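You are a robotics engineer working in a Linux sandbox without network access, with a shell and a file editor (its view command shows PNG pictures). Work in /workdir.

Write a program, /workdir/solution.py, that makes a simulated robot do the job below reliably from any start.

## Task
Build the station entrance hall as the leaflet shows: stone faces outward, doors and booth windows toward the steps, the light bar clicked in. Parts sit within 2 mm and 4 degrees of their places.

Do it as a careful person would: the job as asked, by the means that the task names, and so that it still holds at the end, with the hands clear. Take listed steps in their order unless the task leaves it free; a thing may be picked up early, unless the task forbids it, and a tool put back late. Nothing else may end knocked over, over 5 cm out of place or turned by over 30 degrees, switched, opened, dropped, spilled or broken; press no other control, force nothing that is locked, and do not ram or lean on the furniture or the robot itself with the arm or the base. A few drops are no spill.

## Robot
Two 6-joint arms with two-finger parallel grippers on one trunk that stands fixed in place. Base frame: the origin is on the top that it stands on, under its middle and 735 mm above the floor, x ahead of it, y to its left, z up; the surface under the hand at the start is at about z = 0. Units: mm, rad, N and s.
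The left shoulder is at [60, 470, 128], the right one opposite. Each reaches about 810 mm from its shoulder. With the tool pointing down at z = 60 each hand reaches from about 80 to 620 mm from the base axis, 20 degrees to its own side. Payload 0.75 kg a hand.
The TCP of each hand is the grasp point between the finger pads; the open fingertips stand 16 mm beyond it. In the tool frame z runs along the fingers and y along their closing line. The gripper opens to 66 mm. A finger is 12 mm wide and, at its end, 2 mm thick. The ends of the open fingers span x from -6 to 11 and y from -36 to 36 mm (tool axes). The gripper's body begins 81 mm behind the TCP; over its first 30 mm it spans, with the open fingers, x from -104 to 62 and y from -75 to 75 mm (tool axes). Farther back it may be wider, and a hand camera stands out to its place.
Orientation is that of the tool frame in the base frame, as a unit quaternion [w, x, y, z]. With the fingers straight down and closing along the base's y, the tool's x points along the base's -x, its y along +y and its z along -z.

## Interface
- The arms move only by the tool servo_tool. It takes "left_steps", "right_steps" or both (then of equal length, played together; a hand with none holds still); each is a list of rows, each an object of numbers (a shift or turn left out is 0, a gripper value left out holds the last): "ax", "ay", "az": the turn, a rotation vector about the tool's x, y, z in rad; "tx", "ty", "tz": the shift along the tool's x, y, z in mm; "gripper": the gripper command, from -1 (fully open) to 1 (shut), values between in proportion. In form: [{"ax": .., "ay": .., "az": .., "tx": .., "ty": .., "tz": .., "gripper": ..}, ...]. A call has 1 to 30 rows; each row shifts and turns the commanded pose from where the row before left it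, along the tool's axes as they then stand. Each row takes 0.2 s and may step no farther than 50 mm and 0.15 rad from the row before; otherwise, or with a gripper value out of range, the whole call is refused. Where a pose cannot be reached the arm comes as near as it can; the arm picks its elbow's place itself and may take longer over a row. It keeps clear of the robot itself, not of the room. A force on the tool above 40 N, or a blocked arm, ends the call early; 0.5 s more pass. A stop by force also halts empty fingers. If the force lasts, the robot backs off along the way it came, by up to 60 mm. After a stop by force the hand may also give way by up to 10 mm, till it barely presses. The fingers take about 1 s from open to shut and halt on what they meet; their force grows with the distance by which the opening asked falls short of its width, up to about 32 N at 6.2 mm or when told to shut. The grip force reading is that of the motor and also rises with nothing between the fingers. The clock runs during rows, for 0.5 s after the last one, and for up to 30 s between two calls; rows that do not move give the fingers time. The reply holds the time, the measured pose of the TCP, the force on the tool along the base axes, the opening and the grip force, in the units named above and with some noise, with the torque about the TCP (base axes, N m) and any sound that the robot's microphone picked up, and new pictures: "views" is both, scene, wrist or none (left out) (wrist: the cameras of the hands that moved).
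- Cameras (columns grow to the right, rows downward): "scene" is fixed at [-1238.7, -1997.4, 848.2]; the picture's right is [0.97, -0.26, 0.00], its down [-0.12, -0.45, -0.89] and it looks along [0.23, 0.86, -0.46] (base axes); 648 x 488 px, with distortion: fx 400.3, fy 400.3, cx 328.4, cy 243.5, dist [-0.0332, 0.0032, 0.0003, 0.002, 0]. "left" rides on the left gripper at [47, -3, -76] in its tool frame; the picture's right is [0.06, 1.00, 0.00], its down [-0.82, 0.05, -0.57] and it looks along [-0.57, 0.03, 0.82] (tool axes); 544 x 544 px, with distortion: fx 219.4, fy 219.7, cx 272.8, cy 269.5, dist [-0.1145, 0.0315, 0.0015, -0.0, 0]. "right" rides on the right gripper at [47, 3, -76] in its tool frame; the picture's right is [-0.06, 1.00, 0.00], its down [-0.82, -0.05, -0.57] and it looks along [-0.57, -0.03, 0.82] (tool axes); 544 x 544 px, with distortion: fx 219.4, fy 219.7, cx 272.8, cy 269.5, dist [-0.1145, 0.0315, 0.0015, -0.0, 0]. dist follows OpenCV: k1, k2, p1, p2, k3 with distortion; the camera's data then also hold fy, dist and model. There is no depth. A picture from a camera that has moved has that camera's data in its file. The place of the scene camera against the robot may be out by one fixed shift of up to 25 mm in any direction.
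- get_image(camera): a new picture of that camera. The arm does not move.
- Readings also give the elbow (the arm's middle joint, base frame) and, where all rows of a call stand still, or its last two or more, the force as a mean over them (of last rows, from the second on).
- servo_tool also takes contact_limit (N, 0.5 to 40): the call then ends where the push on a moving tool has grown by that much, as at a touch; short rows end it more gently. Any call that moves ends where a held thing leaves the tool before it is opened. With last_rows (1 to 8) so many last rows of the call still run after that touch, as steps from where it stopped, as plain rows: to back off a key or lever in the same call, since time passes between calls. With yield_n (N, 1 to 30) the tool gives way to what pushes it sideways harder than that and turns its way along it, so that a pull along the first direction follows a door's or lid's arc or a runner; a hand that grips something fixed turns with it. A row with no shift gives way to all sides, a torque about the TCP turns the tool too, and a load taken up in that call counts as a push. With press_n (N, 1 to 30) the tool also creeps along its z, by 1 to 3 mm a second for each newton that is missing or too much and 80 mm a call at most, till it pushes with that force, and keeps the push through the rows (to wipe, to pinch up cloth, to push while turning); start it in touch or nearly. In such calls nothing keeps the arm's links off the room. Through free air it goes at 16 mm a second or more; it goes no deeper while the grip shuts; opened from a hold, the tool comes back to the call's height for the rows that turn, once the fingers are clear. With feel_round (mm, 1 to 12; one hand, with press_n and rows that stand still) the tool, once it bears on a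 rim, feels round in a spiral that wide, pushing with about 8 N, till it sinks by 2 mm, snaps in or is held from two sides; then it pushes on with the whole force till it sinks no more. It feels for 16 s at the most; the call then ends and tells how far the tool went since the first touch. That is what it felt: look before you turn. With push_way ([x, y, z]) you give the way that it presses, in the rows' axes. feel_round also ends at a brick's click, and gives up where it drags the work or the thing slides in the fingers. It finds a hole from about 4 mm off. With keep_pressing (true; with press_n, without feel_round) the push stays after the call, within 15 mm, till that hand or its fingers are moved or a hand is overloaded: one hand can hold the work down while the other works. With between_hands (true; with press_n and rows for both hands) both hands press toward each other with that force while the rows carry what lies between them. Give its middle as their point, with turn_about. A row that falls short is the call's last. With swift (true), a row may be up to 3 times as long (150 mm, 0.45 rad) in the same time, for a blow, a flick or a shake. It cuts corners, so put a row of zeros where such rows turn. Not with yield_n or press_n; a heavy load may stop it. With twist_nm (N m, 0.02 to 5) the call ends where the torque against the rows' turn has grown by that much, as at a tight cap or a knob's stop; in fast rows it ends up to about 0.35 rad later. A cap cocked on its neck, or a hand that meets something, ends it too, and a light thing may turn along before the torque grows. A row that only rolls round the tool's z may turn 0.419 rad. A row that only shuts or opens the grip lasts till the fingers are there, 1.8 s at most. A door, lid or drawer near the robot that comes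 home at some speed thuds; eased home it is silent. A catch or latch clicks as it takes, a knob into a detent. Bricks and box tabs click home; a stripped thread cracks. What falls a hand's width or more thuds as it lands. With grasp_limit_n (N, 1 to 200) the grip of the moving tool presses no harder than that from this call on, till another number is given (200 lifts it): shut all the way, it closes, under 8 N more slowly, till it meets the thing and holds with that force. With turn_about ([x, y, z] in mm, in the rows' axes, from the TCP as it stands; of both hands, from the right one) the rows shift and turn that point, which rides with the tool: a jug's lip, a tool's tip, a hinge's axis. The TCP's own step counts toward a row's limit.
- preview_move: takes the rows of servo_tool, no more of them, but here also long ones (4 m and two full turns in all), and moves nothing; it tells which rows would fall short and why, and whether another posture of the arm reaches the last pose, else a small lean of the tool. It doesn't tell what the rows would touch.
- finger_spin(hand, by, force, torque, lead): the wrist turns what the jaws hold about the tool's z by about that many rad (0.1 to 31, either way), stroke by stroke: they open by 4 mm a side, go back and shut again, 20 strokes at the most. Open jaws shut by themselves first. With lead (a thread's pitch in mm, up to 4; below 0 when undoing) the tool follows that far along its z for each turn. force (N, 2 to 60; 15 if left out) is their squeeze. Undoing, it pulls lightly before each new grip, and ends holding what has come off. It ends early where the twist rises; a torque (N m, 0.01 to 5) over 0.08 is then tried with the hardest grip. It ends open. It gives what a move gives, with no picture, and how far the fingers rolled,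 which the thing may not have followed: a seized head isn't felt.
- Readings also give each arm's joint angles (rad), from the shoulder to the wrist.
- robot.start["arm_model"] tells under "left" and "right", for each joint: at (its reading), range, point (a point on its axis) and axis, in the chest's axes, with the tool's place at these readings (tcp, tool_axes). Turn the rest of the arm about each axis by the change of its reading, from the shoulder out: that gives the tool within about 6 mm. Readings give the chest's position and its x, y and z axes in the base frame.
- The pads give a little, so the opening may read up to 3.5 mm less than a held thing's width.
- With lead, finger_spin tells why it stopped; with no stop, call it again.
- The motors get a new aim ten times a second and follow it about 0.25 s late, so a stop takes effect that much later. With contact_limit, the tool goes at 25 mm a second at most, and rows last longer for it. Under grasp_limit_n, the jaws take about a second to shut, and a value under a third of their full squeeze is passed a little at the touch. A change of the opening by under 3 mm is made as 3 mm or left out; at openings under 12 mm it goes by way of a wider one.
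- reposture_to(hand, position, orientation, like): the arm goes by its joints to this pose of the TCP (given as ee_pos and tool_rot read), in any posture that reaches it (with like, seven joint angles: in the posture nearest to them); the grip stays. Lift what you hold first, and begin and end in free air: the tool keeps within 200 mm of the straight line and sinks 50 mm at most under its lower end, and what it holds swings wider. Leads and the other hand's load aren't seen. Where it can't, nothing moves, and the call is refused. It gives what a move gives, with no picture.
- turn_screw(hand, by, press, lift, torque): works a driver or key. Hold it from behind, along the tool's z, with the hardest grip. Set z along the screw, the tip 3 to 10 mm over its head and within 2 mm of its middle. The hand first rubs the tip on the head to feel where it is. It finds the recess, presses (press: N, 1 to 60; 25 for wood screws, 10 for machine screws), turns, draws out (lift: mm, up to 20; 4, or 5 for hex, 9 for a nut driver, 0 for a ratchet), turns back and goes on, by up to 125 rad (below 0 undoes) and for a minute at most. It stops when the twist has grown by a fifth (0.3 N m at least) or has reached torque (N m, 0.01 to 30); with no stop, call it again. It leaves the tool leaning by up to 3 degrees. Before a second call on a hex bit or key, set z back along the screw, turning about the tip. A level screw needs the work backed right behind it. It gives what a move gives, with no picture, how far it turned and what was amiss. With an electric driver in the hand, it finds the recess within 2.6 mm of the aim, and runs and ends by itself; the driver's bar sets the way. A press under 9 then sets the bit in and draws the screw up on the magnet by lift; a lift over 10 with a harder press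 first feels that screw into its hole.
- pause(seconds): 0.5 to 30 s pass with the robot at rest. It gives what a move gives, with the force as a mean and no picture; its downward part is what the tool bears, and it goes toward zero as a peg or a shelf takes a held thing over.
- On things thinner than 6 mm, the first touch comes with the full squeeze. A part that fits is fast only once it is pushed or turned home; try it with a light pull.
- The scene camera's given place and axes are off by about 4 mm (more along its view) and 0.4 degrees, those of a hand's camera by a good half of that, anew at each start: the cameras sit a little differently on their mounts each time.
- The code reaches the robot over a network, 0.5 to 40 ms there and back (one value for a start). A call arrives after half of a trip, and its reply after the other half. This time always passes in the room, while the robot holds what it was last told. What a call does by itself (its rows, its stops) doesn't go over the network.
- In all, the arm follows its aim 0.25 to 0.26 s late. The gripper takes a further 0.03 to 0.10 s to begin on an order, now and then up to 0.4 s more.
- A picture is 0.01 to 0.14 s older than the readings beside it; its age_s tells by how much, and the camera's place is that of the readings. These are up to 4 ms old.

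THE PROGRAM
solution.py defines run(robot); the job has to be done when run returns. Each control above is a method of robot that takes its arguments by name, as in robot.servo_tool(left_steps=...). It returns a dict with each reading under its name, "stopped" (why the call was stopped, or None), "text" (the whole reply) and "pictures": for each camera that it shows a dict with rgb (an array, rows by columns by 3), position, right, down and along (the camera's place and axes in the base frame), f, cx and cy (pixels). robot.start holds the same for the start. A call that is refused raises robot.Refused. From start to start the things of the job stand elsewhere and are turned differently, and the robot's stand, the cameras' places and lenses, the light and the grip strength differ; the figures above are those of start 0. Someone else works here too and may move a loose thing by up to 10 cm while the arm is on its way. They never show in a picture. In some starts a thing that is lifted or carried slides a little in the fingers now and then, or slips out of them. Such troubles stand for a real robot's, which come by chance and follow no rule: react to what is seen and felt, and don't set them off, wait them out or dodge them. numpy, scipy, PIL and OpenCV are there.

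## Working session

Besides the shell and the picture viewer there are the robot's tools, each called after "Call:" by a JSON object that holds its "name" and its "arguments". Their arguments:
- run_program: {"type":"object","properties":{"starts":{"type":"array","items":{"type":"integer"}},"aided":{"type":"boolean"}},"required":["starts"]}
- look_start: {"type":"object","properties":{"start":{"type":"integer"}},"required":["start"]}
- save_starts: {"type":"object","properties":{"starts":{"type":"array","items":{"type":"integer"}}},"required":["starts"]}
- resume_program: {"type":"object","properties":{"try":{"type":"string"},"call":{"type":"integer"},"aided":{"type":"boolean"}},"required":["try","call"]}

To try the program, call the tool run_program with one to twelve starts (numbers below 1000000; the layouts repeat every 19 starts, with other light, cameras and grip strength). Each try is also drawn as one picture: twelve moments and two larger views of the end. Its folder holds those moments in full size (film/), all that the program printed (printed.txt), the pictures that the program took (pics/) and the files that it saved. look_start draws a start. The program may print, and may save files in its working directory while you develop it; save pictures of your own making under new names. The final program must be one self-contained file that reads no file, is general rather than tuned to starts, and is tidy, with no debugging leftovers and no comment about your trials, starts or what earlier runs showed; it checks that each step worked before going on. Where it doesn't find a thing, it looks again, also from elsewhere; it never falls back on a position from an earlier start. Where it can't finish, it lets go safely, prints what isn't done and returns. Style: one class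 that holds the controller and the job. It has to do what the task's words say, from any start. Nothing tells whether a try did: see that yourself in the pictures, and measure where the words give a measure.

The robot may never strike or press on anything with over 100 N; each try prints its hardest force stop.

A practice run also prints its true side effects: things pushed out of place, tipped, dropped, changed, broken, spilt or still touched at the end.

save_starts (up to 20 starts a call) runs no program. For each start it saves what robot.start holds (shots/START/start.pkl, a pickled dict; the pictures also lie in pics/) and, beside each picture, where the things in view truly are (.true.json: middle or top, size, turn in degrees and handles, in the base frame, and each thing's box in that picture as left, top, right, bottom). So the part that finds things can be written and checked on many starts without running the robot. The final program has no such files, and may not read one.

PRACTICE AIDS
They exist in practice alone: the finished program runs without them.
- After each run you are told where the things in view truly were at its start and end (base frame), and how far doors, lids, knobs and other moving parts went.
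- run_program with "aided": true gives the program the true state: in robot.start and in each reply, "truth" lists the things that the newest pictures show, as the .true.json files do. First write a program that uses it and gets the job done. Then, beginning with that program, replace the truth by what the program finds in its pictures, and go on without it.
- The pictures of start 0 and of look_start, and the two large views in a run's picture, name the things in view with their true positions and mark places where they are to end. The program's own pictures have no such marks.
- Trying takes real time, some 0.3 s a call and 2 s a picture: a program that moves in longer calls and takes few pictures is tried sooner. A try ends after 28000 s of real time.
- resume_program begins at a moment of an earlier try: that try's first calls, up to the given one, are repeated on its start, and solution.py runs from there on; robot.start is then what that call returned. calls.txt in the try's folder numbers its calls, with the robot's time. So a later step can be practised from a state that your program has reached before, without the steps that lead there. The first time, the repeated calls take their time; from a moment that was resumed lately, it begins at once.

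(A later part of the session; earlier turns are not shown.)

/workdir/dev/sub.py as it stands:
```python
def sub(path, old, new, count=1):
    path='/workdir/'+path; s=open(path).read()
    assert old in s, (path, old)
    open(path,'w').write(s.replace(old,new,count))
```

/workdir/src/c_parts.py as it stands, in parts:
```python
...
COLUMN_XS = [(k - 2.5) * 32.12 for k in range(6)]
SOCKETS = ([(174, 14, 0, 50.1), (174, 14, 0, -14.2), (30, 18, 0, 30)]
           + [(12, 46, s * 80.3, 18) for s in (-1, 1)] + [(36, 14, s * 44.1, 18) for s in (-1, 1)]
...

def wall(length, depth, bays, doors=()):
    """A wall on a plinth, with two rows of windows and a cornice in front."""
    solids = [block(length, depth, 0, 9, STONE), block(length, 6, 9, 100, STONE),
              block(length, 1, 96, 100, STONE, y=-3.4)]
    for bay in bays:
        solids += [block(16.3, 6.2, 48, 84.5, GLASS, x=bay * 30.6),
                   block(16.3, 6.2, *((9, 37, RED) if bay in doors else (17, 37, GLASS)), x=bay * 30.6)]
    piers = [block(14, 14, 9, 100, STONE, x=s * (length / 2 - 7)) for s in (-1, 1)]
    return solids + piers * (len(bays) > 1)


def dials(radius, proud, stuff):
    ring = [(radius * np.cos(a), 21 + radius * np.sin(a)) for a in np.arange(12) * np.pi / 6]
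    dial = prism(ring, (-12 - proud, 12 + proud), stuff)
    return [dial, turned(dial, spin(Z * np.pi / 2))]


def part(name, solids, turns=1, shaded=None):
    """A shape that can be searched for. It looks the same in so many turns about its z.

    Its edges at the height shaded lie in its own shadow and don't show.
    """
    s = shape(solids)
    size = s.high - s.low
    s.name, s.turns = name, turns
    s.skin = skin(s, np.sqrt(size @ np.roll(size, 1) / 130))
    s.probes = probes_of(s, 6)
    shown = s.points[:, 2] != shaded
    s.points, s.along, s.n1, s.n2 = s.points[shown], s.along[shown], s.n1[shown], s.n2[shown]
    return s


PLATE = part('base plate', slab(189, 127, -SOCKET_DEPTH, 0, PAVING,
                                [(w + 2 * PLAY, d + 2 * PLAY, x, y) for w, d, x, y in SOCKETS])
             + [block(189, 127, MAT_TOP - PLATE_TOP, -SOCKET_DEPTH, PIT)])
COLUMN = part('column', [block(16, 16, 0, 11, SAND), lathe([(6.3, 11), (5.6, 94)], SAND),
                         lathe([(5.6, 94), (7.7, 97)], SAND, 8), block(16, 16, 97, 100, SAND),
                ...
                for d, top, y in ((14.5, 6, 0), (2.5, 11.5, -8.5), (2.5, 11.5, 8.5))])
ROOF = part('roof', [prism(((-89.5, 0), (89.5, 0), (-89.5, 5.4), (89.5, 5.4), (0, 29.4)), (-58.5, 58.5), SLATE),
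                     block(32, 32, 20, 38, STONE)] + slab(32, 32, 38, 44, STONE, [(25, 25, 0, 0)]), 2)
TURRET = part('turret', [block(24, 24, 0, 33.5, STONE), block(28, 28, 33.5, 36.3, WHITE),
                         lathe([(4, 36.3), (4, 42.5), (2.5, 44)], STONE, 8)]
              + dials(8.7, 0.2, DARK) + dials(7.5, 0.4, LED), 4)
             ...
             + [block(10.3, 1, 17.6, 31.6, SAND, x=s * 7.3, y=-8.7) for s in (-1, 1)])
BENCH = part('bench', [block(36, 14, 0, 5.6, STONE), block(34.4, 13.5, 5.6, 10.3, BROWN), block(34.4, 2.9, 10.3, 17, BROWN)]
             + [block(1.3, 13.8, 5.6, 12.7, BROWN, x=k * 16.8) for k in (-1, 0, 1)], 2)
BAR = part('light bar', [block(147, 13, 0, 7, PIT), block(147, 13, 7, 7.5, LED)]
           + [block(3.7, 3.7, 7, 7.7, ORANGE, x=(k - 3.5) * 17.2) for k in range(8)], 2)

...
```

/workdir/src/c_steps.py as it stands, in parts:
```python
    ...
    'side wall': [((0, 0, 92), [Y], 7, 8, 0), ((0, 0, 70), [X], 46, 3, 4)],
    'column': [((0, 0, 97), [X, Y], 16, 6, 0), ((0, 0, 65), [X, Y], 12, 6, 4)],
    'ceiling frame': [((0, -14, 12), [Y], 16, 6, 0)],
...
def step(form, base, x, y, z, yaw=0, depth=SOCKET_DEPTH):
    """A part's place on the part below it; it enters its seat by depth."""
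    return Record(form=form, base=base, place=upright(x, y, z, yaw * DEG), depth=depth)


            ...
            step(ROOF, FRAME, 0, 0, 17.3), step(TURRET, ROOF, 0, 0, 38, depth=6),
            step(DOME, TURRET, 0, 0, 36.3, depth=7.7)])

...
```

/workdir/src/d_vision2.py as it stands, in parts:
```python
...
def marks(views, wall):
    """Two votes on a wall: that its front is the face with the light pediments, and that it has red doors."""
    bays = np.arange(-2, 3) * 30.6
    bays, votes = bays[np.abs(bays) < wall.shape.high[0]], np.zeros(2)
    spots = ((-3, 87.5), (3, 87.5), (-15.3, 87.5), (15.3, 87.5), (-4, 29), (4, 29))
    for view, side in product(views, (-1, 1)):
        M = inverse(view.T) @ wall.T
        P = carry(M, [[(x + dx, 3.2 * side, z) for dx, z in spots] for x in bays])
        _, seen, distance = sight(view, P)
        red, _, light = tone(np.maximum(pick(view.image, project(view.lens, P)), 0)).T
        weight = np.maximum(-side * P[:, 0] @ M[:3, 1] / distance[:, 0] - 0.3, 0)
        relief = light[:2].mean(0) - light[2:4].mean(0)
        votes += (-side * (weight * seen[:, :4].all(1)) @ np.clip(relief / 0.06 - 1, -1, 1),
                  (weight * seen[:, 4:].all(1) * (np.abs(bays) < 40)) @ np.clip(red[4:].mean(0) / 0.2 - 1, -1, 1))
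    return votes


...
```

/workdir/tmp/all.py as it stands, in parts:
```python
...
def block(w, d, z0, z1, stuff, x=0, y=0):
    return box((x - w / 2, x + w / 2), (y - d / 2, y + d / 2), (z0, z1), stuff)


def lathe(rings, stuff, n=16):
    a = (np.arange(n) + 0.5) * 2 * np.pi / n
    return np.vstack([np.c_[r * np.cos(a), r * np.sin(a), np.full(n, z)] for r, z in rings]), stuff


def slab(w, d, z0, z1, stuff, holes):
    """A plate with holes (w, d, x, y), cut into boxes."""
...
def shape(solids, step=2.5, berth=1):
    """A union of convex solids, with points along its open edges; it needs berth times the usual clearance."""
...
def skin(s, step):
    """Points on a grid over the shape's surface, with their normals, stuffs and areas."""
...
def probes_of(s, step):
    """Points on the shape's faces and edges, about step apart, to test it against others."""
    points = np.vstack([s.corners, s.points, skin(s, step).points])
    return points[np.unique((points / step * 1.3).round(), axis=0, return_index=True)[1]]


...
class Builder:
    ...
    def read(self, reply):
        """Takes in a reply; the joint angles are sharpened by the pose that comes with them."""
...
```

```bash
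cd /workdir; cat src/i_handle.py src/j_job.py dev/harness.py; cat solution.py; cat tmp/lg.sh tmp/r.sh tmp/gv.py
```

```text
    # ---- choosing a grip

    def way_in(self, arm, T, grip):
        """The readings from above down to a grip on a part at T, or None."""
        G = T @ inverse(grip.hold)
        if G[2, 2] > -0.45 or abs(G[2, 1]) > 0.5:
            return None
        up = Z - G[2, 1] * G[:3, 1]
        path = [self.readings_for(arm, shifted(G, up * height)) for height in (0, 13, 26, HOVER)]
        return None if any(q is None for q in path) else path[::-1]

    def access(self, arm, thing, T, grip):
        """What it costs to have the hand at a grip on the thing at T; infinite where it can't be."""
        path = self.way_in(arm, T, grip)
        if path is None:
            return np.inf
        limbs = [self.limbs(arm, q, grip.opening) for q in path]
        fingers, rest = (np.array([cloud(bodies[k]) for bodies in limbs]) for k in (slice(1, 3), slice(0, 4, 3)))
        obstacles = self.obstacles(arm, thing)
        low = [b for b in obstacles if carry(b.T, b.shape.box)[:, 2].max() < PLATE_TOP + 3 and not hasattr(b, 'done')]
        if clearance(fingers[-1:], low)[0] < 0.8:
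            return np.inf
        beside = clearance(fingers, [b for b in obstacles if all(b is not floor for floor in low)]).min()
        above = clearance(rest, obstacles).min() if beside > 2 else 0
        return 6 / beside + 20 / above + 4 * max(0.7 - path[0][2], 0) if above > 5 else np.inf

    def spare_places(self, thing, rest):
        """Poses with the rotation rest, turned about z, in which a thing would stand free on the floor."""
        form = thing.shape
        spots = np.mgrid[130:461:22.0, -560:101:22.0, 0:1].reshape(3, -1).T
        spots[:, 2] = self.floor(spots)
        obstacles = [b for b in self.scenery + self.things
                     if b is not thing and b.shape is not ROOM[0] and b.shape is not MAT_BOARD]
        poses = np.array([shifted(frame(spot, R), -R @ form.middle)
                          for R in (spin(Z * yaw) @ rest for yaw in np.arange(0, 360, 30) * DEG) for spot in spots])
        poses = self.grounded(form, poses)
        outlines = (form.middle + (form.probes[::len(form.probes) // 60 + 1] - form.middle))
        clouds = outlines @ poses[:, :3, :3].transpose(0, 2, 1) + poses[:, None, :3, 3]
        floors = np.concatenate([self.floor(clouds + 8 * v) for v in (X, -X, Y, -Y)], 1)
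        room = clearance(clouds, obstacles, 45.0) * (np.ptp(floors, axis=1) == 0)
        order = np.argsort(nearness(poses[:, :3, 3], (220, -230, 0)) / 8 - room + self.random.uniform(0, 12, len(room)))
        return poses[order[room[order] > 14]]

    def plans(self, thing, goals):
        """Ways to bring a thing to one of the goals, or else nearer: arm, grip, pose, and whether it is a goal."""
        grips, ends, starts = grips_of(thing.shape), {}, {}

        def end(grip):
            if id(grip) not in ends:
                ends[id(grip)] = min(((self.access(self.right, thing, T, grip), T) for T in goals), key=lambda e: e[0])
            return ends[id(grip)]

        def start(arm, grip):
            if (arm.name, id(grip)) not in starts:
                starts[arm.name, id(grip)] = self.access(arm, thing, thing.T, grip)
            return starts[arm.name, id(grip)]

        def best(costed, count):
            found = islice(((cost + grip.cost, grip) for cost, grip in costed if cost < np.inf), count)
            return [grip for _, grip in sorted(found, key=lambda pair: pair[0])]

        fine = [grip for grip in grips if grip.cost < 4]
        for grip in best(((start(self.right, g) + end(g)[0], g) for g in fine if start(self.right, g) < np.inf), 16):
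            yield self.right, grip, end(grip)[1], True
        finals = best(((end(g)[0], g) for g in fine), 24)
        for rest in (0 * X, X, Y, -X, -Y):
            places = self.spare_places(thing, spin(rest * np.pi / 2))[:150]
            for arm in self.arms:
                self.park(self.other(arm))
                for grip in best(((start(arm, g), g) for g in grips if (spin(rest * np.pi / 2) @ g.hold[2, :3])[2] < -0.45), 10):
                    for T in places:
                        if self.access(arm, thing, T, grip) < np.inf and (
                                rest.any() or any(self.access(self.right, thing, T, g) < np.inf for g in finals)):
                            yield arm, grip, T, False
                            break

    # ---- handling

    def bring(self, arm, T, step=10, **options):
        """Takes the held part straight to T."""
        stopped = self.glide(arm, T @ inverse(arm.hold), step, **options)
        if arm.opening < 0.55 * arm.width:
            raise Trouble(f'the {arm.held.shape.name} has left the fingers')
        return stopped

    def take(self, arm, thing, grip):
        """Picks a thing up; False if the hand finds no way to it."""
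        path = self.way_in(arm, thing.T, grip)
        self.park(self.other(arm))
        self.grip(arm, grip.opening)
        if not self.travel(arm, path[0], path[1:]):
            return False
        for height in (13, 0):
            view, level = self.snap(arm), thing.T[2, 2] > 0.9999
            self.refine([view], thing, tightness((2.5, 2.5, 1), (0.05, 0.05, 2.5) if level else 2.5) * (1 if height else 4))
            if thing.share < 0.35:
                raise Trouble(f'the {thing.shape.name} is no longer where it was')
            G = thing.T @ inverse(grip.hold)
            self.glide(arm, shifted(G, (Z - G[2, 1] * G[:3, 1]) * height), 10, rest=1)
        if np.linalg.norm(offset(self.tool(arm), G)[:3]) > 1.3:
            self.glide(arm, G, rest=1, touching=True)
        hold = inverse(self.tool(arm)) @ thing.T
        self.grip(arm, 0)
        if not -6 < arm.opening - grip.width < 2.5 or arm.opening < 2:
            raise Trouble(f'the fingers did not get hold of the {thing.shape.name}')
        square = spin(np.cross(hold[:3, :3] @ grip.axis, Y)) @ hold[:3, :3]
        arm.pinch = carry(hold, grip.point) * (1, 0, 1)
        arm.held, arm.hold, arm.width, arm.gap = thing, frame(arm.pinch - square @ grip.point, square), arm.opening, grip.opening
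        arm.seen = inverse(self.eye(arm)) @ arm.hold
        self.bring(arm, shifted(self.tool(arm) @ arm.hold, Z * 25))
        return True

    def sights(self, arms, base, learn=True):
        """Views of these arms, set against the plate and the placed parts; the base may lie a little off."""
        views = [self.snap(arm) for arm in arms]
        anchors = [self.plate] + [thing for thing in self.things if thing.done]
        base.info = None if base is self.plate else tightness(0.6, 0.3)
        fit(views, anchors, self.scenery + self.things)
        base.info = None
        for view in views:
            if learn and view.count > 200 and view.share > 0.55:
                self.learn(view)
            view.prior, view.info = view.T, np.linalg.inv(view.spread + 0.2 * MODEL_NOISE)
        return views

    def gauge(self, thing, views, close, wide):
        """Measures a thing: close to where it should be, or else within the wide spread; returns the views."""
        form, others = thing.shape, self.scenery + [other for other in self.things if other is not thing]

        def attempt(T, info):
            trial = body(form, T, info, views=[Record(**vars(view)) for view in views])
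            trial.lines = fit(trial.views, [trial], others)
            return trial

        def vary(parents, scale):
            return jittered(parents, np.linalg.inv(wide) * (0.4 * scale) ** 2, self.random)

        tries = [attempt(thing.T, close), attempt(thing.T, wide)]
        for view in views:
            digest(view, others)
        tries.append(attempt(evolve(vary(np.tile(thing.T, (800, 1, 1)), 3.5),
                                    lambda poses, thin: evidence(views, form, poses, thin)[0], vary, 8), close))
        gains, areas = evidence(views, form, np.array([trial.T for trial in tries]))
        self.trials = tries, gains / (areas.mean() + 1)
        best = tries[np.argmax([trial.share for trial in tries] + 0.12 * gains / (areas.mean() + 1) + (0.06, 0, 0))]
        thing.T, thing.share = best.T, best.share
        return best.views

    def gauge_held(self, arm, arms, base, touching=False):
        """Measures how a part lies in the fingers, where it can slide and pivot between the pads."""
        thing, views = arm.held, self.sights(arms, base, not touching)
        thing.T, tool = views[0].T @ arm.seen, self.tool(arm)
        about = np.eye(6)
        about[:3, 3:] = -skew(carry(tool, arm.pinch) - thing.T[:3, 3])
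        about = np.kron(np.eye(2), tool[:3, :3].T) @ about
        views = self.gauge(thing, views, about.T @ tightness((1, 0.8, 1), (0.7, 1.5, 1)) @ about,
                           about.T @ tightness((4, 1, 4), (1.2, 7, 1.5)) @ about)
        if thing.share < 0.4:
            raise Trouble(f'the {thing.shape.name} cannot be made out in the hand')
        arm.hold, arm.seen = inverse(self.tool(arm)) @ thing.T, inverse(views[0].T) @ thing.T

    def watch(self, thing):
        """Brings the left camera to where it sees the thing best; returns the arms that see it."""
        target, spots = carry(thing.T, thing.shape.middle * (1, 1, 0.5)), []
        for q, place in self.viewpoints(self.left, target, (270, 320, 380, 450), None, (35, 50, 65)):
            if self.room(self.left, [q])[0] > 25:
                view = self.blank(self.left, q)
                line = outline(view, thing, self.scenery + self.things)
                spots.append(((1 / line.depth).sum(), q))
        for score, q in sorted(spots, key=lambda spot: -spot[0])[:4]:
            if score > 0 and self.travel(self.left, q):
                return self.arms
        return [self.right]

    def carry_to(self, arm, T):
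        q = self.readings_for(arm, T @ inverse(arm.hold))
        if q is None or not self.travel(arm, q):
            raise Trouble(f'there is no clear way for the {arm.held.shape.name}')

    def release(self, arm):
        """Eases the arm, opens the fingers and draws them off upward."""
        self.send(arm, [arm.q + FRICTION_MIDDLE])
        self.grip(arm, arm.gap)
        arm.held = None
        self.glide(arm, shifted(self.tool(arm), Z * 30), 8)

    def set_down(self, arm, T):
        self.carry_to(arm, shifted(T, Z * 20))
        self.gauge_held(arm, [arm], self.plate)
        self.bring(arm, shifted(T, Z * 5), rest=1)
        self.bring(arm, shifted(T, -Z * 2), 3, rest=1, touching=True)
        arm.held.T = self.grounded(arm.held.shape, arm.held.T[None])[0]
        self.release(arm)

    def peck(self, arm, goal, depth):
        """Feels lightly for the seat with the held part, some times over; True once its foot is past the rim."""
        thing, lead = arm.held, 0.6 * inward(arm.name, goal)
        for _ in range(6):
            self.bring(arm, shifted(goal, Z * (depth - 1.5) + lead), rest=1, touching=True)
            miss = offset(thing.T, goal)[:3]
            if np.abs(miss[:2]).max() < 1.2 or miss[2] < depth - 0.7:
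                self.bring(arm, shifted(goal, Z * (depth - 3.2) + lead), touching=True)
                if offset(thing.T, goal)[2] < depth - 1.4:
                    return True
            lead = np.clip(lead - 0.25 * miss * (1, 1, 0), -1.5, 1.5)
            self.bring(arm, shifted(goal, Z * (depth + 3) + lead))
        return False

    def seat(self, step, base, turn):
        """Sets the part in the right hand into its place on the base, and lets it go."""
        arm, thing = self.right, self.right.held

        def goal(height=0):
            return shifted(base.T @ turn, Z * height)

        def home():
            aside, above, tilt = misfit(step.form, thing.T, goal())
            return thing.share > 0.4 and aside < 2.6 and above < 2 and tilt < 3

        entries = [shifted(goal(step.depth + 12), base.T[:3, 1] * aside) for aside in (0, -9, 9)]
        room = clearance(np.array([carry(T, thing.shape.probes) for T in entries]), self.obstacles(arm), 9.0)
        self.carry_to(arm, entries[room.argmax()])
        arms = self.watch(thing)
        self.gauge_held(arm, arms, base)
        self.bring(arm, shifted(entries[room.argmax()], -Z * 6))
        for _ in range(6):
            self.bring(arm, goal(step.depth + 4), rest=1)
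            self.gauge_held(arm, arms, base)
            if self.peck(arm, goal(), step.depth):
                self.bring(arm, goal(-2), 3, rest=1, touching=True)
                self.gauge_held(arm, arms, base, True)
                if home():
                    break
                self.bring(arm, shifted(thing.T, Z * max(step.depth + 3 - offset(thing.T, goal())[2], 3)))
        else:
            raise Trouble(f'the {step.form.name} does not go into its place')
        self.release(arm)
        thing.T = goal()
        self.gauge(thing, self.sights(arms, base), tightness(0.7, 0.7), tightness(3, 4))
        if not home():
            raise Trouble(f'the {step.form.name} has not stayed in its place')
        thing.T = thing.prior = goal()
        thing.done = True

    # ---- the job

    def recover(self):
        """After a trouble: puts down what is still held, and takes both hands out of the way."""
        for arm in self.arms:
            if arm.held is not None and arm.opening < 0.55 * arm.width:
                self.forget(arm.held)
                arm.held = None
            if arm.held is None and arm.opening < 40:
                self.grip(arm, arm.opening + 2 * FINGER_GAP + 3)
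            if self.room(arm, [arm.q])[0] < 10:
                T = self.tool(arm)
                aside = inward(arm.name, T) * -8 * (nearness(T[:3, 3], SHOULDER[arm.name]) < 230)
                self.glide(arm, shifted(T, Z * 25 + aside), 8)
        for arm in self.arms:
            if arm.held is not None:
                self.park(self.other(arm))
                grip = Record(hold=arm.hold, opening=arm.gap)
                places = (T for rest in (0 * X, X, Y, -X, -Y) for T in self.spare_places(arm.held, spin(rest * np.pi / 2))[:150]
                          if self.access(arm, arm.held, T, grip) < np.inf)
                for T in islice(places, 1):
                    self.set_down(arm, T)

    def install(self, step):
        """Carries out one step of the leaflet, by way of spare places where a part needs another grip."""
        base = next(thing for thing in [self.plate] + self.things if thing.shape is step.base)
        for _ in range(8):
            try:
                self.recover()
                self.park(self.left)
                thing = self.loose(step.form)
                self.park(self.left)
                for arm, grip, T, final in islice(self.plans(thing, turns_of(step.form, base.T @ step.place)), 40):
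                    if self.take(arm, thing, grip):
                        break
                else:
                    raise Trouble(f'no grip is found for the {step.form.name}')
                if final:
                    self.seat(step, base, inverse(base.T) @ T)
                    return True
                self.set_down(arm, T)
            except Trouble as trouble:
                print(f'Trying again: {trouble}.')
        return False

    def build(self):
        self.set_up()
        for step in STEPS:
            if not self.install(step):
                print('not done', step.form.name)
                break
        for arm in self.arms[::-1]:
            self.park(arm)


def run(robot):
    Builder(robot).build()
"""logging, overlays, truth comparison and checkpoints around src/*"""
import glob,pickle,sys,time,os,io,traceback,resource
os.environ.setdefault('OMP_NUM_THREADS','1'); os.environ.setdefault('OPENBLAS_NUM_THREADS','1')
SRC=os.environ.get('SRC','/workdir/src')
_code=''.join(open(f).read() for f in sorted(glob.glob(SRC+'/[a-y]_*.py')))
_name='/workdir/tmp/all.py'
if os.path.basename(os.getcwd()).count('_start'):
    _name=os.path.abspath('all.py')
open(_name,'w').write(_code)
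exec(compile(_code,_name,'exec'))
cv2.setNumThreads(1)
np.set_printoptions(precision=2,suppress=True,linewidth=170)
def d6(x): return np.r_[x[:3],np.degrees(x[3:])].round(2)
def s6(x): return '[%.1f %.1f %.1f | %.1f %.1f %.1f]'%tuple(d6(x))
def overlay(view,lines,s=3,pad=25,box=None):
    L=[l for l in lines if l.view is view or l.view.image is view.image]
    U=[project(view.lens,carry(inverse(l.view.T)@l.thing.T,l.points)) for l in L]
    if box is None:
        A=np.vstack(U) if U else np.array([[0,0],[544,544]]); box=np.clip(np.r_[A.min(0)-pad,A.max(0)+pad],0,544)
    x0,y0,x1,y1=[int(v) for v in box]
    if x1-x0<8 or y1-y0<8: x0,y0,x1,y1,s=0,0,544,544,1
    s=max(1,min(s,800//max(x1-x0,y1-y0)))
    im=cv2.resize(np.ascontiguousarray(view.image[y0:y1,x0:x1,::-1]).astype(np.uint8),None,fx=s,fy=s,interpolation=cv2.INTER_CUBIC)
    for l,u in zip(L,U):
        for p,w in zip(((u-[x0,y0]+.5)*s-.5).round().astype(int),l.weight):
            cv2.circle(im,(int(p[0]),int(p[1])),1 if s>2 else 0,(0,255,0) if w>.4 else (0,0,255),-1)
    return np.ascontiguousarray(im[::-1,::-1])
NAMES={'bench':'double bench','booth':'ticket booth','side wall':'short side wall','roof':'gabled roof','turret':'clock turret'}
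def _shapes():
    out={}
    for k,v in list(globals().items()):
        if k.isupper():
            if isinstance(v,Record) and hasattr(v,'planes'): out[k]=v
            elif isinstance(v,list):
                for i,w in enumerate(v):
                    if isinstance(w,Record): out['%s.%d'%(k,i)]=w
    return out
SHAPES=_shapes(); IDS={}
for k,v in SHAPES.items(): IDS.setdefault(id(v),k)
class Pk(pickle.Pickler):
    def persistent_id(s,o): return IDS.get(id(o)) if isinstance(o,Record) else None
class Upk(pickle.Unpickler):
    def persistent_load(s,k): return SHAPES[k]
def save(o,f):
    with open(f,'wb') as h: Pk(h).dump(o)
def restore(f): return Upk(open(f,'rb')).load()
def note(r): return ' / '.join(x for x in r['text'].split('\n') if not x.startswith(('left_','right_','clock','chest','truth','right joints','left joints','left:','right:')))[:300]
LIMITS=dict(wall=600,troubles=3)
class Proxy:
    def __init__(s,robot,n=0): s.robot=robot; s.n=n; s.start=robot.start; s.Refused=robot.Refused; s.t0=time.time(); s.log=[]; s.clock=robot.start.get('clock',0); s.last=[]
    def __getattr__(s,k):
        f=getattr(s.robot,k)
        def call(**kw):
            s.n+=1
            if time.time()-s.t0>LIMITS['wall']: raise KeyboardInterrupt('wall limit')
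            try: r=f(**kw)
            except s.robot.Refused as e: print('  REFUSED',k,str(e)[:200]); raise
            s.clock=r.get('clock',s.clock)
            if r.get('truth'): s.last=r['truth']
            s.log.append((s.n,k,{a:(b if not a.endswith('steps') else len(b)) for a,b in kw.items()},{a:b for a,b in r.items() if a!='pictures'}))
            if k=='servo_tool':
                t=note(r)
                if r['stopped'] or 'heard' in t or 'sound' in t or 'out of reach' in t: print('   #%d STOP/NOTE'%s.n,r['stopped'],'|',t)
            return r
        return call
_fit=fit; LAST=[]
def fit(views,things,others):
    lines=_fit(views,things,others); LAST[:]=[views,things,lines]; return lines
class Dev(Builder):
    verbose=1
    def __init__(s,robot,resume=None):
        os.makedirs('o',exist_ok=True); s.t0=time.time(); s.verbose=1
        if resume:
            s.robot=Proxy(robot,resume[1]); s.reply=robot.start; vars(s).update(restore('/workdir/runs/%s/ck_%d.pkl'%resume))
            for t in s.things: t.racked=getattr(t,'racked',t.shape.high[2]>90 and not t.done)
        else: super().__init__(Proxy(robot))
    def say(s,*a): print('#%d %.0fs c%.0f'%(s.robot.n,s.robot.clock,time.process_time()),*a)
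    def checkpoint(s):
        st={k:v for k,v in vars(s).items() if k not in('robot','reply','views','t0','verbose')}; st['views']=[]
        save(st,'ck_%d.pkl'%s.robot.n)
    def true_plate(s):
        n=int(os.getcwd().split('start')[-1])%19
        return upright(352,-200-100*(n in(13,14,15)),21,-90*DEG)
    def versus(s,thing):
        T=s.true_plate()@inverse(s.plate.T)@thing.T; form=thing.shape; c=carry(T,form.middle)
        C=[t for t in s.robot.last if t['name']==NAMES.get(form.name,form.name)]; tilt=np.degrees(np.arccos(np.clip(T[2,2],-1,1)))
        at='at (%.1f %.1f %.1f) yaw %.1f tilt %.1f'%(*c,heading(T)/DEG,tilt)
        if not C: return at
        t=min(C,key=lambda t:np.linalg.norm(t['centre']-c)); m=360/form.turns if form is not DOME else 1e-3; dy=(heading(T)/DEG-t['yaw']+m/2)%m-m/2
        bad=np.linalg.norm(c-t['centre'])>4 or (abs(dy)>6 and t['tilt']<40) or abs(tilt-t['tilt'])>8
        return at+' truth %s %.0f %d'%(np.array(t['centre']),t['yaw'],t['tilt'])+' BAD'*bool(bad)
    def pics(s,tag,thing):
        views,things,lines=LAST
        for v in views:
            u=project(v.lens,carry(inverse(v.T)@thing.T,thing.shape.box)); b=np.clip(np.r_[u.min(0)-40,u.max(0)+40],0,544)
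            cv2.imwrite('o/%04d_%s_%s.jpg'%(s.robot.n,tag,v.arm.name[0]),overlay(v,lines,3,box=b),[1,90])
    def dump(s,tag,thing,views):
        os.makedirs('g',exist_ok=True); W=s.plate.T@inverse(s.true_plate()); c=carry(inverse(W)@thing.T,thing.shape.middle)
        C=[t for t in s.robot.last if t['name']==NAMES.get(thing.shape.name,thing.shape.name)]; t=min(C,key=lambda t:np.linalg.norm(t['centre']-c)) if C else None
        save(dict(name=thing.shape.name,T=thing.T,W=W,truth=t,held=thing is s.right.held,goal=getattr(s,'goal',None),others=[body(b.shape,b.T) for b in s.scenery+s.things if b is not thing],
             views=[Record(T=v.T,lens=v.lens,screens=v.screens,hand=v.arm.name,jpg=cv2.imencode('.jpg',v.image.astype(np.uint8),[1,97,cv2.IMWRITE_JPEG_SAMPLING_FACTOR,cv2.IMWRITE_JPEG_SAMPLING_FACTOR_444])[1]) for v in views]),'g/%04d_%s_%s.pkl'%(s.robot.n,tag,thing.shape.name.replace(' ','')))
    def set_up(s):
        super().set_up(); s.say('set up; missing',[f.name for f in s.missing()])
        for t in s.things: print('    %-13s merit %.2f share %.2f'%(t.shape.name,t.merit,t.share),s.versus(t))
        sd=np.sqrt(np.diag(s.doubt))
        for a in s.arms: print('   ',a.name,'joints',np.degrees(s.errors[a.slot][:6]),'base',s6(s.errors[a.slot][12:18]),'eye',s6(s.errors[a.slot][18:]),'sd',s6(sd[a.slot][18:]))
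    def register(s,v):
        n=len(s.fixes); super().register(v)
        if s.verbose>2: s.say('register',v.arm.name,len(s.fixes)>n,'share %.2f n %d'%(v.share,v.count),s6(offset(v.T,v.prior)))
    def install(s,step):
        s.tries=0; s.checkpoint(); s.say('=== step',[t is step for t in STEPS].index(True),step.form.name); ok=super().install(step); return ok
    def recover(s):
        s.tries=getattr(s,'tries',0)+1
        if s.tries>LIMITS['troubles']: raise KeyboardInterrupt('too many troubles')
        super().recover()
    def inspect(s,thing):
        f=super().inspect(thing); s.say('inspect',thing.shape.name,'NONE' if f is None else 'merit %.2f share %.2f '%(f.merit,f.share)+s.versus(f)); return f
    def refine(s,views,thing,info):
        T=thing.T; super().refine(views,thing,info)
        if getattr(s,'taking',0): s.say('  refine share %.2f n %d'%(thing.share,thing.count),s6(offset(thing.T,T))); s.pics('take',thing); s.dump('take',thing,views)
    def take(s,arm,thing,grip):
        G=thing.T@inverse(grip.hold); s.say('take',arm.name,thing.shape.name,'point',grip.point,'axis',grip.axis,'cost %.1f'%grip.cost,'tool z',G[:3,2],'x',G[:3,0]); s.taking=1
        try: ok=super().take(arm,thing,grip)
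        finally: s.taking=0
        s.say('  taken' if ok else '  no way','opening %.1f'%arm.opening, s6(offset(arm.hold,grip.hold)) if ok else ''); return ok
    def sights(s,arms,base,learn=True):
        P=[s.blank(a,a.q).T for a in arms]; V=super().sights(arms,base,learn); s.cams=' '.join('%.1f/%.2f'%(np.linalg.norm(v.T[:3,3]-p[:3,3]),v.share) for v,p in zip(V,P)); return V
    def gauge(s,thing,views,close,wide):
        T=thing.T; V=super().gauge(thing,views,close,wide); tries,q=s.trials; del s.trials; best=[t for t in tries if t.views is V][0]
        s.say('  gauge n %d'%best.count,' '.join('%s%.2f/%.1f(%.1f)'%('*'*(t is best),t.share,g,np.abs(carry(t.T,thing.shape.box)-carry(T,thing.shape.box)).max()) for t,g in zip(tries,q)),'change',s6(offset(thing.T,T)),'cams',s.cams)
        print('          ',s.versus(thing),*(['goal',s6(offset(thing.T,s.goal))] if getattr(s,'goal',None) is not None else []))
        LAST[:]=[V,[best],best.lines]; s.pics('gauge',thing); s.dump('gauge',thing,views); return V
    def seat(s,step,base,turn):
        s.goal=base.T@turn; s.checkpoint()
        try: return super().seat(step,base,turn)
        finally: s.goal=None
    def bring(s,arm,T,step=10,**o):
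        r=super().bring(arm,T,step,**o)
        if getattr(s,'goal',None) is not None: s.say('  bring to %.1f ->'%(T[2,3]-s.goal[2,3]),s6(offset(arm.held.T,s.goal)),'F',arm.force)
        return r
    def set_down(s,arm,T):
        s.say('set down at',T[:3,3].round(),'up',T[2,:3].round(1)); return super().set_down(arm,T)
def main(robot,job,cls=None,resume=None):
    out=sys.stdout; sys.stdout=open('log.txt','w',buffering=1); b=None
    try:
        b=(cls or Dev)(robot,resume); job(b)
    except BaseException: traceback.print_exc(file=sys.stdout); print(traceback.format_exc().strip().split('\n')[-1][:150],file=out)
    finally:
        if b is not None:
            b.say('END wall %.0f rss %d MB'%(time.time()-b.t0,resource.getrusage(0).ru_maxrss/1024)); pickle.dump(b.robot.log,open('calls.pkl','wb'))
        sys.stdout=out
import sys; sys.path.insert(0,'/workdir/dev')
from harness import *
def around(b,thing,n=13):
    form=thing.shape; c=carry(thing.T,form.middle); d=105+0.62*np.linalg.norm(form.high-form.low); views=[]; dirs=[]
    for arm,m in((b.right,n),(b.left,3)):
        b.park(b.other(arm)); C=[]
        for bear in (0,20,180):
            for q,p in b.viewpoints(arm,c,(d,d+50) if arm is b.right else (d+30,d+110),bear*DEG,(-20,5,30,55,75)):
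                u=(p-c)/np.linalg.norm(p-c)
                if cast([o for o in b.things+b.scenery if o is not thing],p,-u[None])[0][0]>np.linalg.norm(p-c) and b.room(arm,[q])[0]>15: C.append((q,u,np.linalg.norm(p-c)))
        k=0
        while C and k<m:
            i=int(np.argmin([max([u@w for w in dirs],default=-u[2])+r/3000 for q,u,r in C])); q,u,r=C.pop(i)
            if dirs and max(u@w for w in dirs)>.985: break
            if b.travel(arm,q):
                v=b.snap(arm); b.register(v); views.append(v); dirs.append(u); k+=1
    b.say(form.name,len(views)); b.dump('round',thing,views)
def job(b):
    LIMITS['wall']=2500
    get=lambda f:[t for t in b.things if t.shape is f][0]
    n=int(os.getcwd().split('start')[-1])
    for f in(FRAME,ROOF,TURRET,DOME,BAR,BOOTH):
        around(b,get(f),10)
    for f in(COLUMN,SIDE_WALL,DOOR_WALL):
        b.park(b.left); t=b.loose(f); b.park(b.left)
        arm,grip,T,final=next(b.plans(t,[shifted(b.plate.T@[s for s in STEPS if s.form is f][0].place,Z*0)])); assert b.take(arm,t,grip)
        T=upright(*{COLUMN.name:(225,-300,9),SIDE_WALL.name:(222,-215,9),DOOR_WALL.name:(337.8,-200,16)}[f.name],heading(T))
        if f is DOOR_WALL: b.seat(STEPS[6],b.plate,STEPS[6].place)
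        else: b.set_down(arm,T)
        around(b,t)
def run(robot): main(robot,job,resume=('018_start10',69))
#!/bin/bash
# lg.sh RUN [from] [to] : compact log
grep -v '^ *File\|^    [a-z~^]\|^ *~\|^ *\^' runs/$1*/log.txt | sed -n "${2:-1},${3:-400}p" | sed 's/ c[0-9]* / /; s/  */ /g' | cut -c1-${W:-170}
#!/bin/bash
cd /workdir; f=$1; shift; python -c "
import sys; sys.path[:0]=['dev','tmp']; sys.argv=sys.argv[0:]; exec(open('tmp/$f.py').read())" "$@"
"""gv.py scale cols file[:view[:pad]]... -> raw crops around the part"""
import sys; sys.path[:0]=['dev','tmp']
from harness import *
from show import show
FORMS={s.form.name:s.form for s in STEPS}
def loadg(f):
    g=restore(f)
    for v in g['views']: v.image=cv2.imdecode(v.jpg,1).astype(np.float32); v.info=None; v.prior=v.T
    return g
def cropof(v,T,form,s,pad=8,gain=1.25,box=None):
    u=project(v.lens,carry(inverse(v.T)@T,form.box if box is None else box)); x0,y0,x1,y1=np.clip(np.r_[u.min(0)-pad,u.max(0)+pad],0,544).astype(int)
    s=min(s,900/max(x1-x0,y1-y0))
    return cv2.resize(np.clip(v.image[y0:y1,x0:x1][::-1,::-1,::-1]*gain,0,255).astype(np.uint8),None,fx=s,fy=s,interpolation=cv2.INTER_CUBIC)
def strip(ims,out='tmp/m.png'):
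    h=max(i.shape[0] for i in ims); cv2.imwrite(out,np.hstack([np.pad(i,((0,h-i.shape[0]),(0,4),(0,0))) for i in ims]))
if __name__=='__main__':
    ims=[]
    for a in sys.argv[2:]:
        f,k=a.split(':'); g=loadg(glob.glob('runs/%s*/g/%s*'%tuple(f.split('/')))[0]); ims.append(cropof(g['views'][int(k)],g['T'],FORMS[g['name']],float(sys.argv[1])))
    strip(ims)
```

```bash
cd /workdir; cat dev/sub.py; cat tmp/t1.py; cat tmp/mf2.py; ls runs/027_start10/g | head -40; cat > tmp/e.py <<'EOF'
import sys; sys.path[:0]=['dev']
from sub import sub
P='src/c_parts.py'
s=open(P).read()
a=s.index('def wall('); b=s.index('def dials(')
s=s[:a]+'''def wall(length, depth, doors=0):
    """A wall on a plinth, with two rows of windows and a cornice in front; the long ones end in piers."""
    solids = [block(length, depth, 0, 8.8, PAVING), block(length, 6, 8.8, 100, STONE),
              block(length, 1, 96, 100, STONE, y=-3)]
    for x in BAYS[np.abs(BAYS) < length / 2]:
        solids += [block(16.2, 6.2, 48.3, 84.1, GLASS, x),
                   block(16.2, 6.2, *((9.8, 36.9, RED) if abs(x) < doors else (17.4, 36.8, GLASS)), x)]
    for x in (-79.8, 79.8) * (length > 100):
        solids += [block(13.6, 13.3, 8.8, 96, STONE, x), block(14.4, 14.2, 96, 100, STONE, x)]
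    return solids


'''+s[b:]
a=s.index('def part('); b=s.index('PLATE = part')
s=s[:a]+'''def part(name, solids, turns=1):
    """A shape that can be searched for. It looks the same in so many turns about its z."""
    s = shape(solids)
    size = s.high - s.low
    s.name, s.turns = name, turns
    s.skin = skin(s, np.sqrt(size @ np.roll(size, 1) / 130))
    s.probes = probes_of(s, 6)
    return s


'''+s[b:]
a=s.index('COLUMN = part'); b=s.index('ROOF = part')
s=s[:a]+'''COLUMN = part('column', [block(16, 16, 0, 8.3, SAND), lathe([(7.3, 8.3), (7.3, 10.3)], SAND, 12),
                         lathe([(6.5, 10.3), (6.2, 50), (5.5, 93.3)], SAND),
                         lathe([(5.5, 93.3), (6.8, 96.8)], SAND, 8), block(14.2, 14.2, 96.8, 100, SAND),
                         lathe([(2.2, 100), (2.2, 103), (1, 106)], SAND, 8)], 4)
WINDOW_WALL = part('window wall', wall(174, 14))
DOOR_WALL = part('door wall', wall(174, 14, 40))
SIDE_WALL = part('side wall', wall(46, 12))
FRAME = part('ceiling frame', slab(187, 125, 17.3, 22, WHITE, [(179.6, 117.3, 0, 0)])
             + slab(182, 119.8, 0, 17.3, WHITE, [(148.2, 50, 0, 19), (148.2, 16.2, 0, -30.1)])
             + [block(14, d, 2.4, top, WHITE, x, 19 + y) for x in (-67.2, 67.2)
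                for d, top, y in ((15, 6, 0), (2.5, 11.3, -8.7), (2.5, 11.3, 8.7))])
'''+s[b:]
a=s.index('TURRET = part'); b=s.index('BENCH = part')
s=s[:a]+'''TURRET = part('turret', [block(24.2, 24.2, 0, 33.3, STONE), block(28.2, 28.2, 33.3, 36.4, WHITE),
                         lathe([(4.2, 36.4), (4.2, 42), (3.2, 43)], STONE, 8)]
              + dials(9.4, 0.3, DARK) + dials(7.8, 0.5, LED), 4)
DOME = part('dome', [lathe([(12, 0), (12, 10), (11.1, 14.6), (8.5, 18.5), (4.6, 21.1), (2, 21.9)], TEAL),
                     lathe([(2, 21.9), (0.3, 30)], TEAL, 6), lathe([(4.5, -0.1), (4.5, 1)], DARK, 8)], 8)
BOOTH = part('booth', [block(30, 18, 0, 33.5, GREEN), block(32, 20, 33.5, 36, WHITE)]
             + [block(10.2, 1, 17, 30.9, SAND, x=s * 7.1, y=-8.7) for s in (-1, 1)])
'''+s[b:]
s=s.replace("""block(147, 13, 0, 7, PIT), block(147, 13, 7, 7.5, LED)]
           + [block(3.7, 3.7, 7, 7.7, ORANGE, x=(k - 3.5) * 17.2)""","""block(147, 13.2, 0, 7.4, PIT), block(147, 13.2, 7.4, 7.9, LED)]
           + [block(4.1, 4.1, 7.4, 8.1, ORANGE, x=(k - 3.5) * 17.12)""")
s=s.replace("SOCKETS = (","BAYS = np.array([-61.1, -32.1, 0, 32.1, 61.1])\nSOCKETS = (")
s=s.replace("21 + radius","21.2 + radius")
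open(P,'w').write(s)
sub('src/d_vision2.py',"""    bays = np.arange(-2, 3) * 30.6
    bays, votes = bays[np.abs(bays) < wall.shape.high[0]], np.zeros(2)
""","""    bays, votes = BAYS[np.abs(BAYS) < wall.shape.high[0]], np.zeros(2)
""")
sub('src/c_steps.py',"[X, Y], 16, 6, 0), ((0, 0, 65)","[X, Y], 14.2, 6, 0), ((0, 0, 65)")
sub('src/c_steps.py',"step(DOME, TURRET, 0, 0, 36.3, depth=7.7)","step(DOME, TURRET, 0, 0, 36.4, depth=6.6)")
EOF
python tmp/e.py; python tmp/t1.py roof 3 5 2>&1 | tail -3
```

```text
def sub(path, old, new, count=1):
    path='/workdir/'+path; s=open(path).read()
    assert old in s, (path, old)
    open(path,'w').write(s.replace(old,new,count))
import sys; sys.path[:0]=['dev','tmp']
from gv import *
g=loadg(glob.glob('runs/027*/g/*round_%s*'%sys.argv[1])[0]); s=float(sys.argv[2])
V=g['views']; V=[V[i] for i in eval(sys.argv[4])] if len(sys.argv)>4 else V
show([cropof(v,g['T'],FORMS[g['name']],s,6,1.1) for v in V],cols=int(sys.argv[3]),labels=range(len(V)))
"""parametric model fit with free cameras"""
import sys; sys.path[:0]=['dev','tmp']
from gv import *
from mfit import build,bary,F
def mf2(fn,P,name,run='027',step=1.2,zoom=3,pics=None,cols=4,drop=None,info=tightness((.5,.5,.3),(.1,.1,1)),T0=None):
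    g=loadg(glob.glob('runs/%s*/g/*%s*'%(run,name if name[0].isdigit() else 'round_'+name))[0]); V=g['views']
    names=list(P); x0=np.array([v[0] if isinstance(v,tuple) else v for v in P.values()],float); sd=np.array([v[1] if isinstance(v,tuple) else 1. for v in P.values()]); x=x0.copy()
    g['truth']=t=g['truth'] or dict(centre=(0,0,0),foot_top_z=(0,0),yaw=0,size=0); Tt=g['W']@upright(*t['centre'][:2],t['foot_top_z'][0],t['yaw']*DEG); b=body(None,Tt if T0 is None else g['T']@T0,info); n=len(x); N=n+6+6*len(V); CI=tightness(.9,.15)
    for it,(reach,sg) in enumerate([(6,3),(6,2.5),(4,2),(4,1.5),(4,1.2),(4,1.2),(4,1.5),(4,1.2),(3,1),(3,.8),(3,.7),(3,.6),(3,.6)]):
        S,C=build(fn,names,x); s=shape(S,step)
        if drop: k=~drop(s,Record(**dict(zip(names,x)))); s.points,s.along,s.n1,s.n2=s.points[k],s.along[k],s.n1[k],s.n2[k]
        E,t=bary(S,s); dC=np.array([(build(fn,names,x+e*.01)[1]-C)/.01 for e in np.eye(len(x))]); dP=dC[:,E[:,0]]*(1-t)[:,None]+dC[:,E[:,1]]*t[:,None]
        H=np.zeros((N,N)); gr=np.zeros(N); w0=1/sd**2*(1e4 if it<5 else 1); H[:n,:n]=np.diag(w0); gr[:n]=(x0-x)*w0; L=[]; b.shape=s
        sl=slice(n,n+6); H[sl,sl]+=b.info; gr[sl]+=b.info@offset(b.prior,b.T)
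        for i,v in enumerate(V):
            cs=slice(n+6+6*i,n+12+6*i); ci=CI*(1e3 if it<1 else 1); H[cs,cs]+=ci; gr[cs]+=ci@offset(v.prior,v.T); l=outline(v,b,g['others'])
            if not len(l.uv): continue
            L.append(find_edges(l,reach)); l.miss,l.weight=agreement(l,inverse(v.T)@b.T,sg); G=l.gain@v.T[:3,:3].T; J=np.zeros((len(G),N))
            J[:,sl]=leverage(l,b); J[:,cs]=leverage(l,v); J[:,:n]=np.einsum('pnk,nk->np',dP[:,l.index],G@b.T[:3,:3]); W=J.T*l.weight*l.span*2; H+=W@J; gr+=W@l.miss
        st=np.linalg.solve(H,gr); x+=st[:n]; b.T=nudge(b.T,st[n:n+6])
        for i,v in enumerate(V): v.T=nudge(v.T,st[n+6+6*i:n+12+6*i])
    e=np.sqrt(np.diag(np.linalg.inv(H)))[:n]; T=inverse(g['W'])@b.T
    print(' '.join('%s=%.2f%s'%(k,v,'?' if q>.3 else '') for k,v,q in zip(names,x,e)),'\n shares',np.round([l.weight.mean() for l in L],2),'rms %.2f'%np.sqrt(sum((l.weight*l.miss**2).sum() for l in L)/sum(l.weight.sum() for l in L)))
    print(' foot',T[:3,3],'yaw %.1f'%(heading(T)/DEG),'truth',g['truth']['centre'],g['truth']['yaw'],g['truth']['size'],'cam moves',np.round([np.linalg.norm(v.T[:3,3]-v.prior[:3,3]) for v in V],1))
    col={}
    for l in L:
        v=l.view; G=np.stack(np.meshgrid(np.arange(544.),np.arange(440.)),-1); lo,hi=l.uv.min(0).astype(int),l.uv.max(0).astype(int); G=G[lo[1]:hi[1],lo[0]:hi[0]]
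        if not G.size: continue
        r,who,stuff,nrm=cast([l.thing]+v.screens,v.T[:3,3],rays_of(v.lens,G.reshape(-1,2))@v.T[:3,:3].T); key=(stuff*10+facing(nrm[:,2])).reshape(G.shape[:2]).astype(np.float32)*(who==0).reshape(G.shape[:2])
        ok=(cv2.erode(key,np.ones((3,3)))==cv2.dilate(key,np.ones((3,3))))&(key>0)
        for k in np.unique(key[ok]): col.setdefault(int(k),[]).append(v.image[lo[1]:hi[1],lo[0]:hi[0]][ok&(key==k)])
    print({k:np.median(np.vstack(c),0).astype(int).tolist() for k,c in sorted(col.items())})
    strip([overlay(l.view,[l],zoom,8) for l in ([L[i] for i in pics] if pics else L[:4])]); return b,V,L
0111_round_ceilingframe.pkl
0151_round_roof.pkl
0200_round_turret.pkl
0241_round_dome.pkl
0287_round_lightbar.pkl
0320_round_booth.pkl
0327_take_column.pkl
0329_take_column.pkl
0335_gauge_column.pkl
0398_round_column.pkl
0404_take_sidewall.pkl
0406_take_sidewall.pkl
0413_gauge_sidewall.pkl
0479_round_sidewall.pkl
0485_take_doorwall.pkl
0487_take_doorwall.pkl
0497_gauge_doorwall.pkl
0501_gauge_doorwall.pkl
0510_gauge_doorwall.pkl
0515_gauge_doorwall.pkl
0573_round_doorwall.pkl
```

```bash
cd /workdir; python tmp/t1.py ceil 2 4 "[0,2,3,5,6,7,9,10]" ; cp tmp/m.png tmp/m2.png; python tmp/t1.py roof 2 4 "[0,1,2,3,4,5,6,7,8,9,10,11]"; python -c "
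from PIL import Image; print(Image.open('tmp/m.png').size, Image.open('tmp/m2.png').size)"
```

```text
(3600, 1488) (3600, 1488)Traceback (most recent call last):
  File "/workdir/tmp/t1.py", line 4, in <module>
    V=g['views']; V=[V[i] for i in eval(sys.argv[4])] if len(sys.argv)>4 else V
                     ~^^^
IndexError: list index out of range
Traceback (most recent call last):
  File "/workdir/tmp/t1.py", line 4, in <module>
    V=g['views']; V=[V[i] for i in eval(sys.argv[4])] if len(sys.argv)>4 else V
                     ~^^^
IndexError: list index out of range
```

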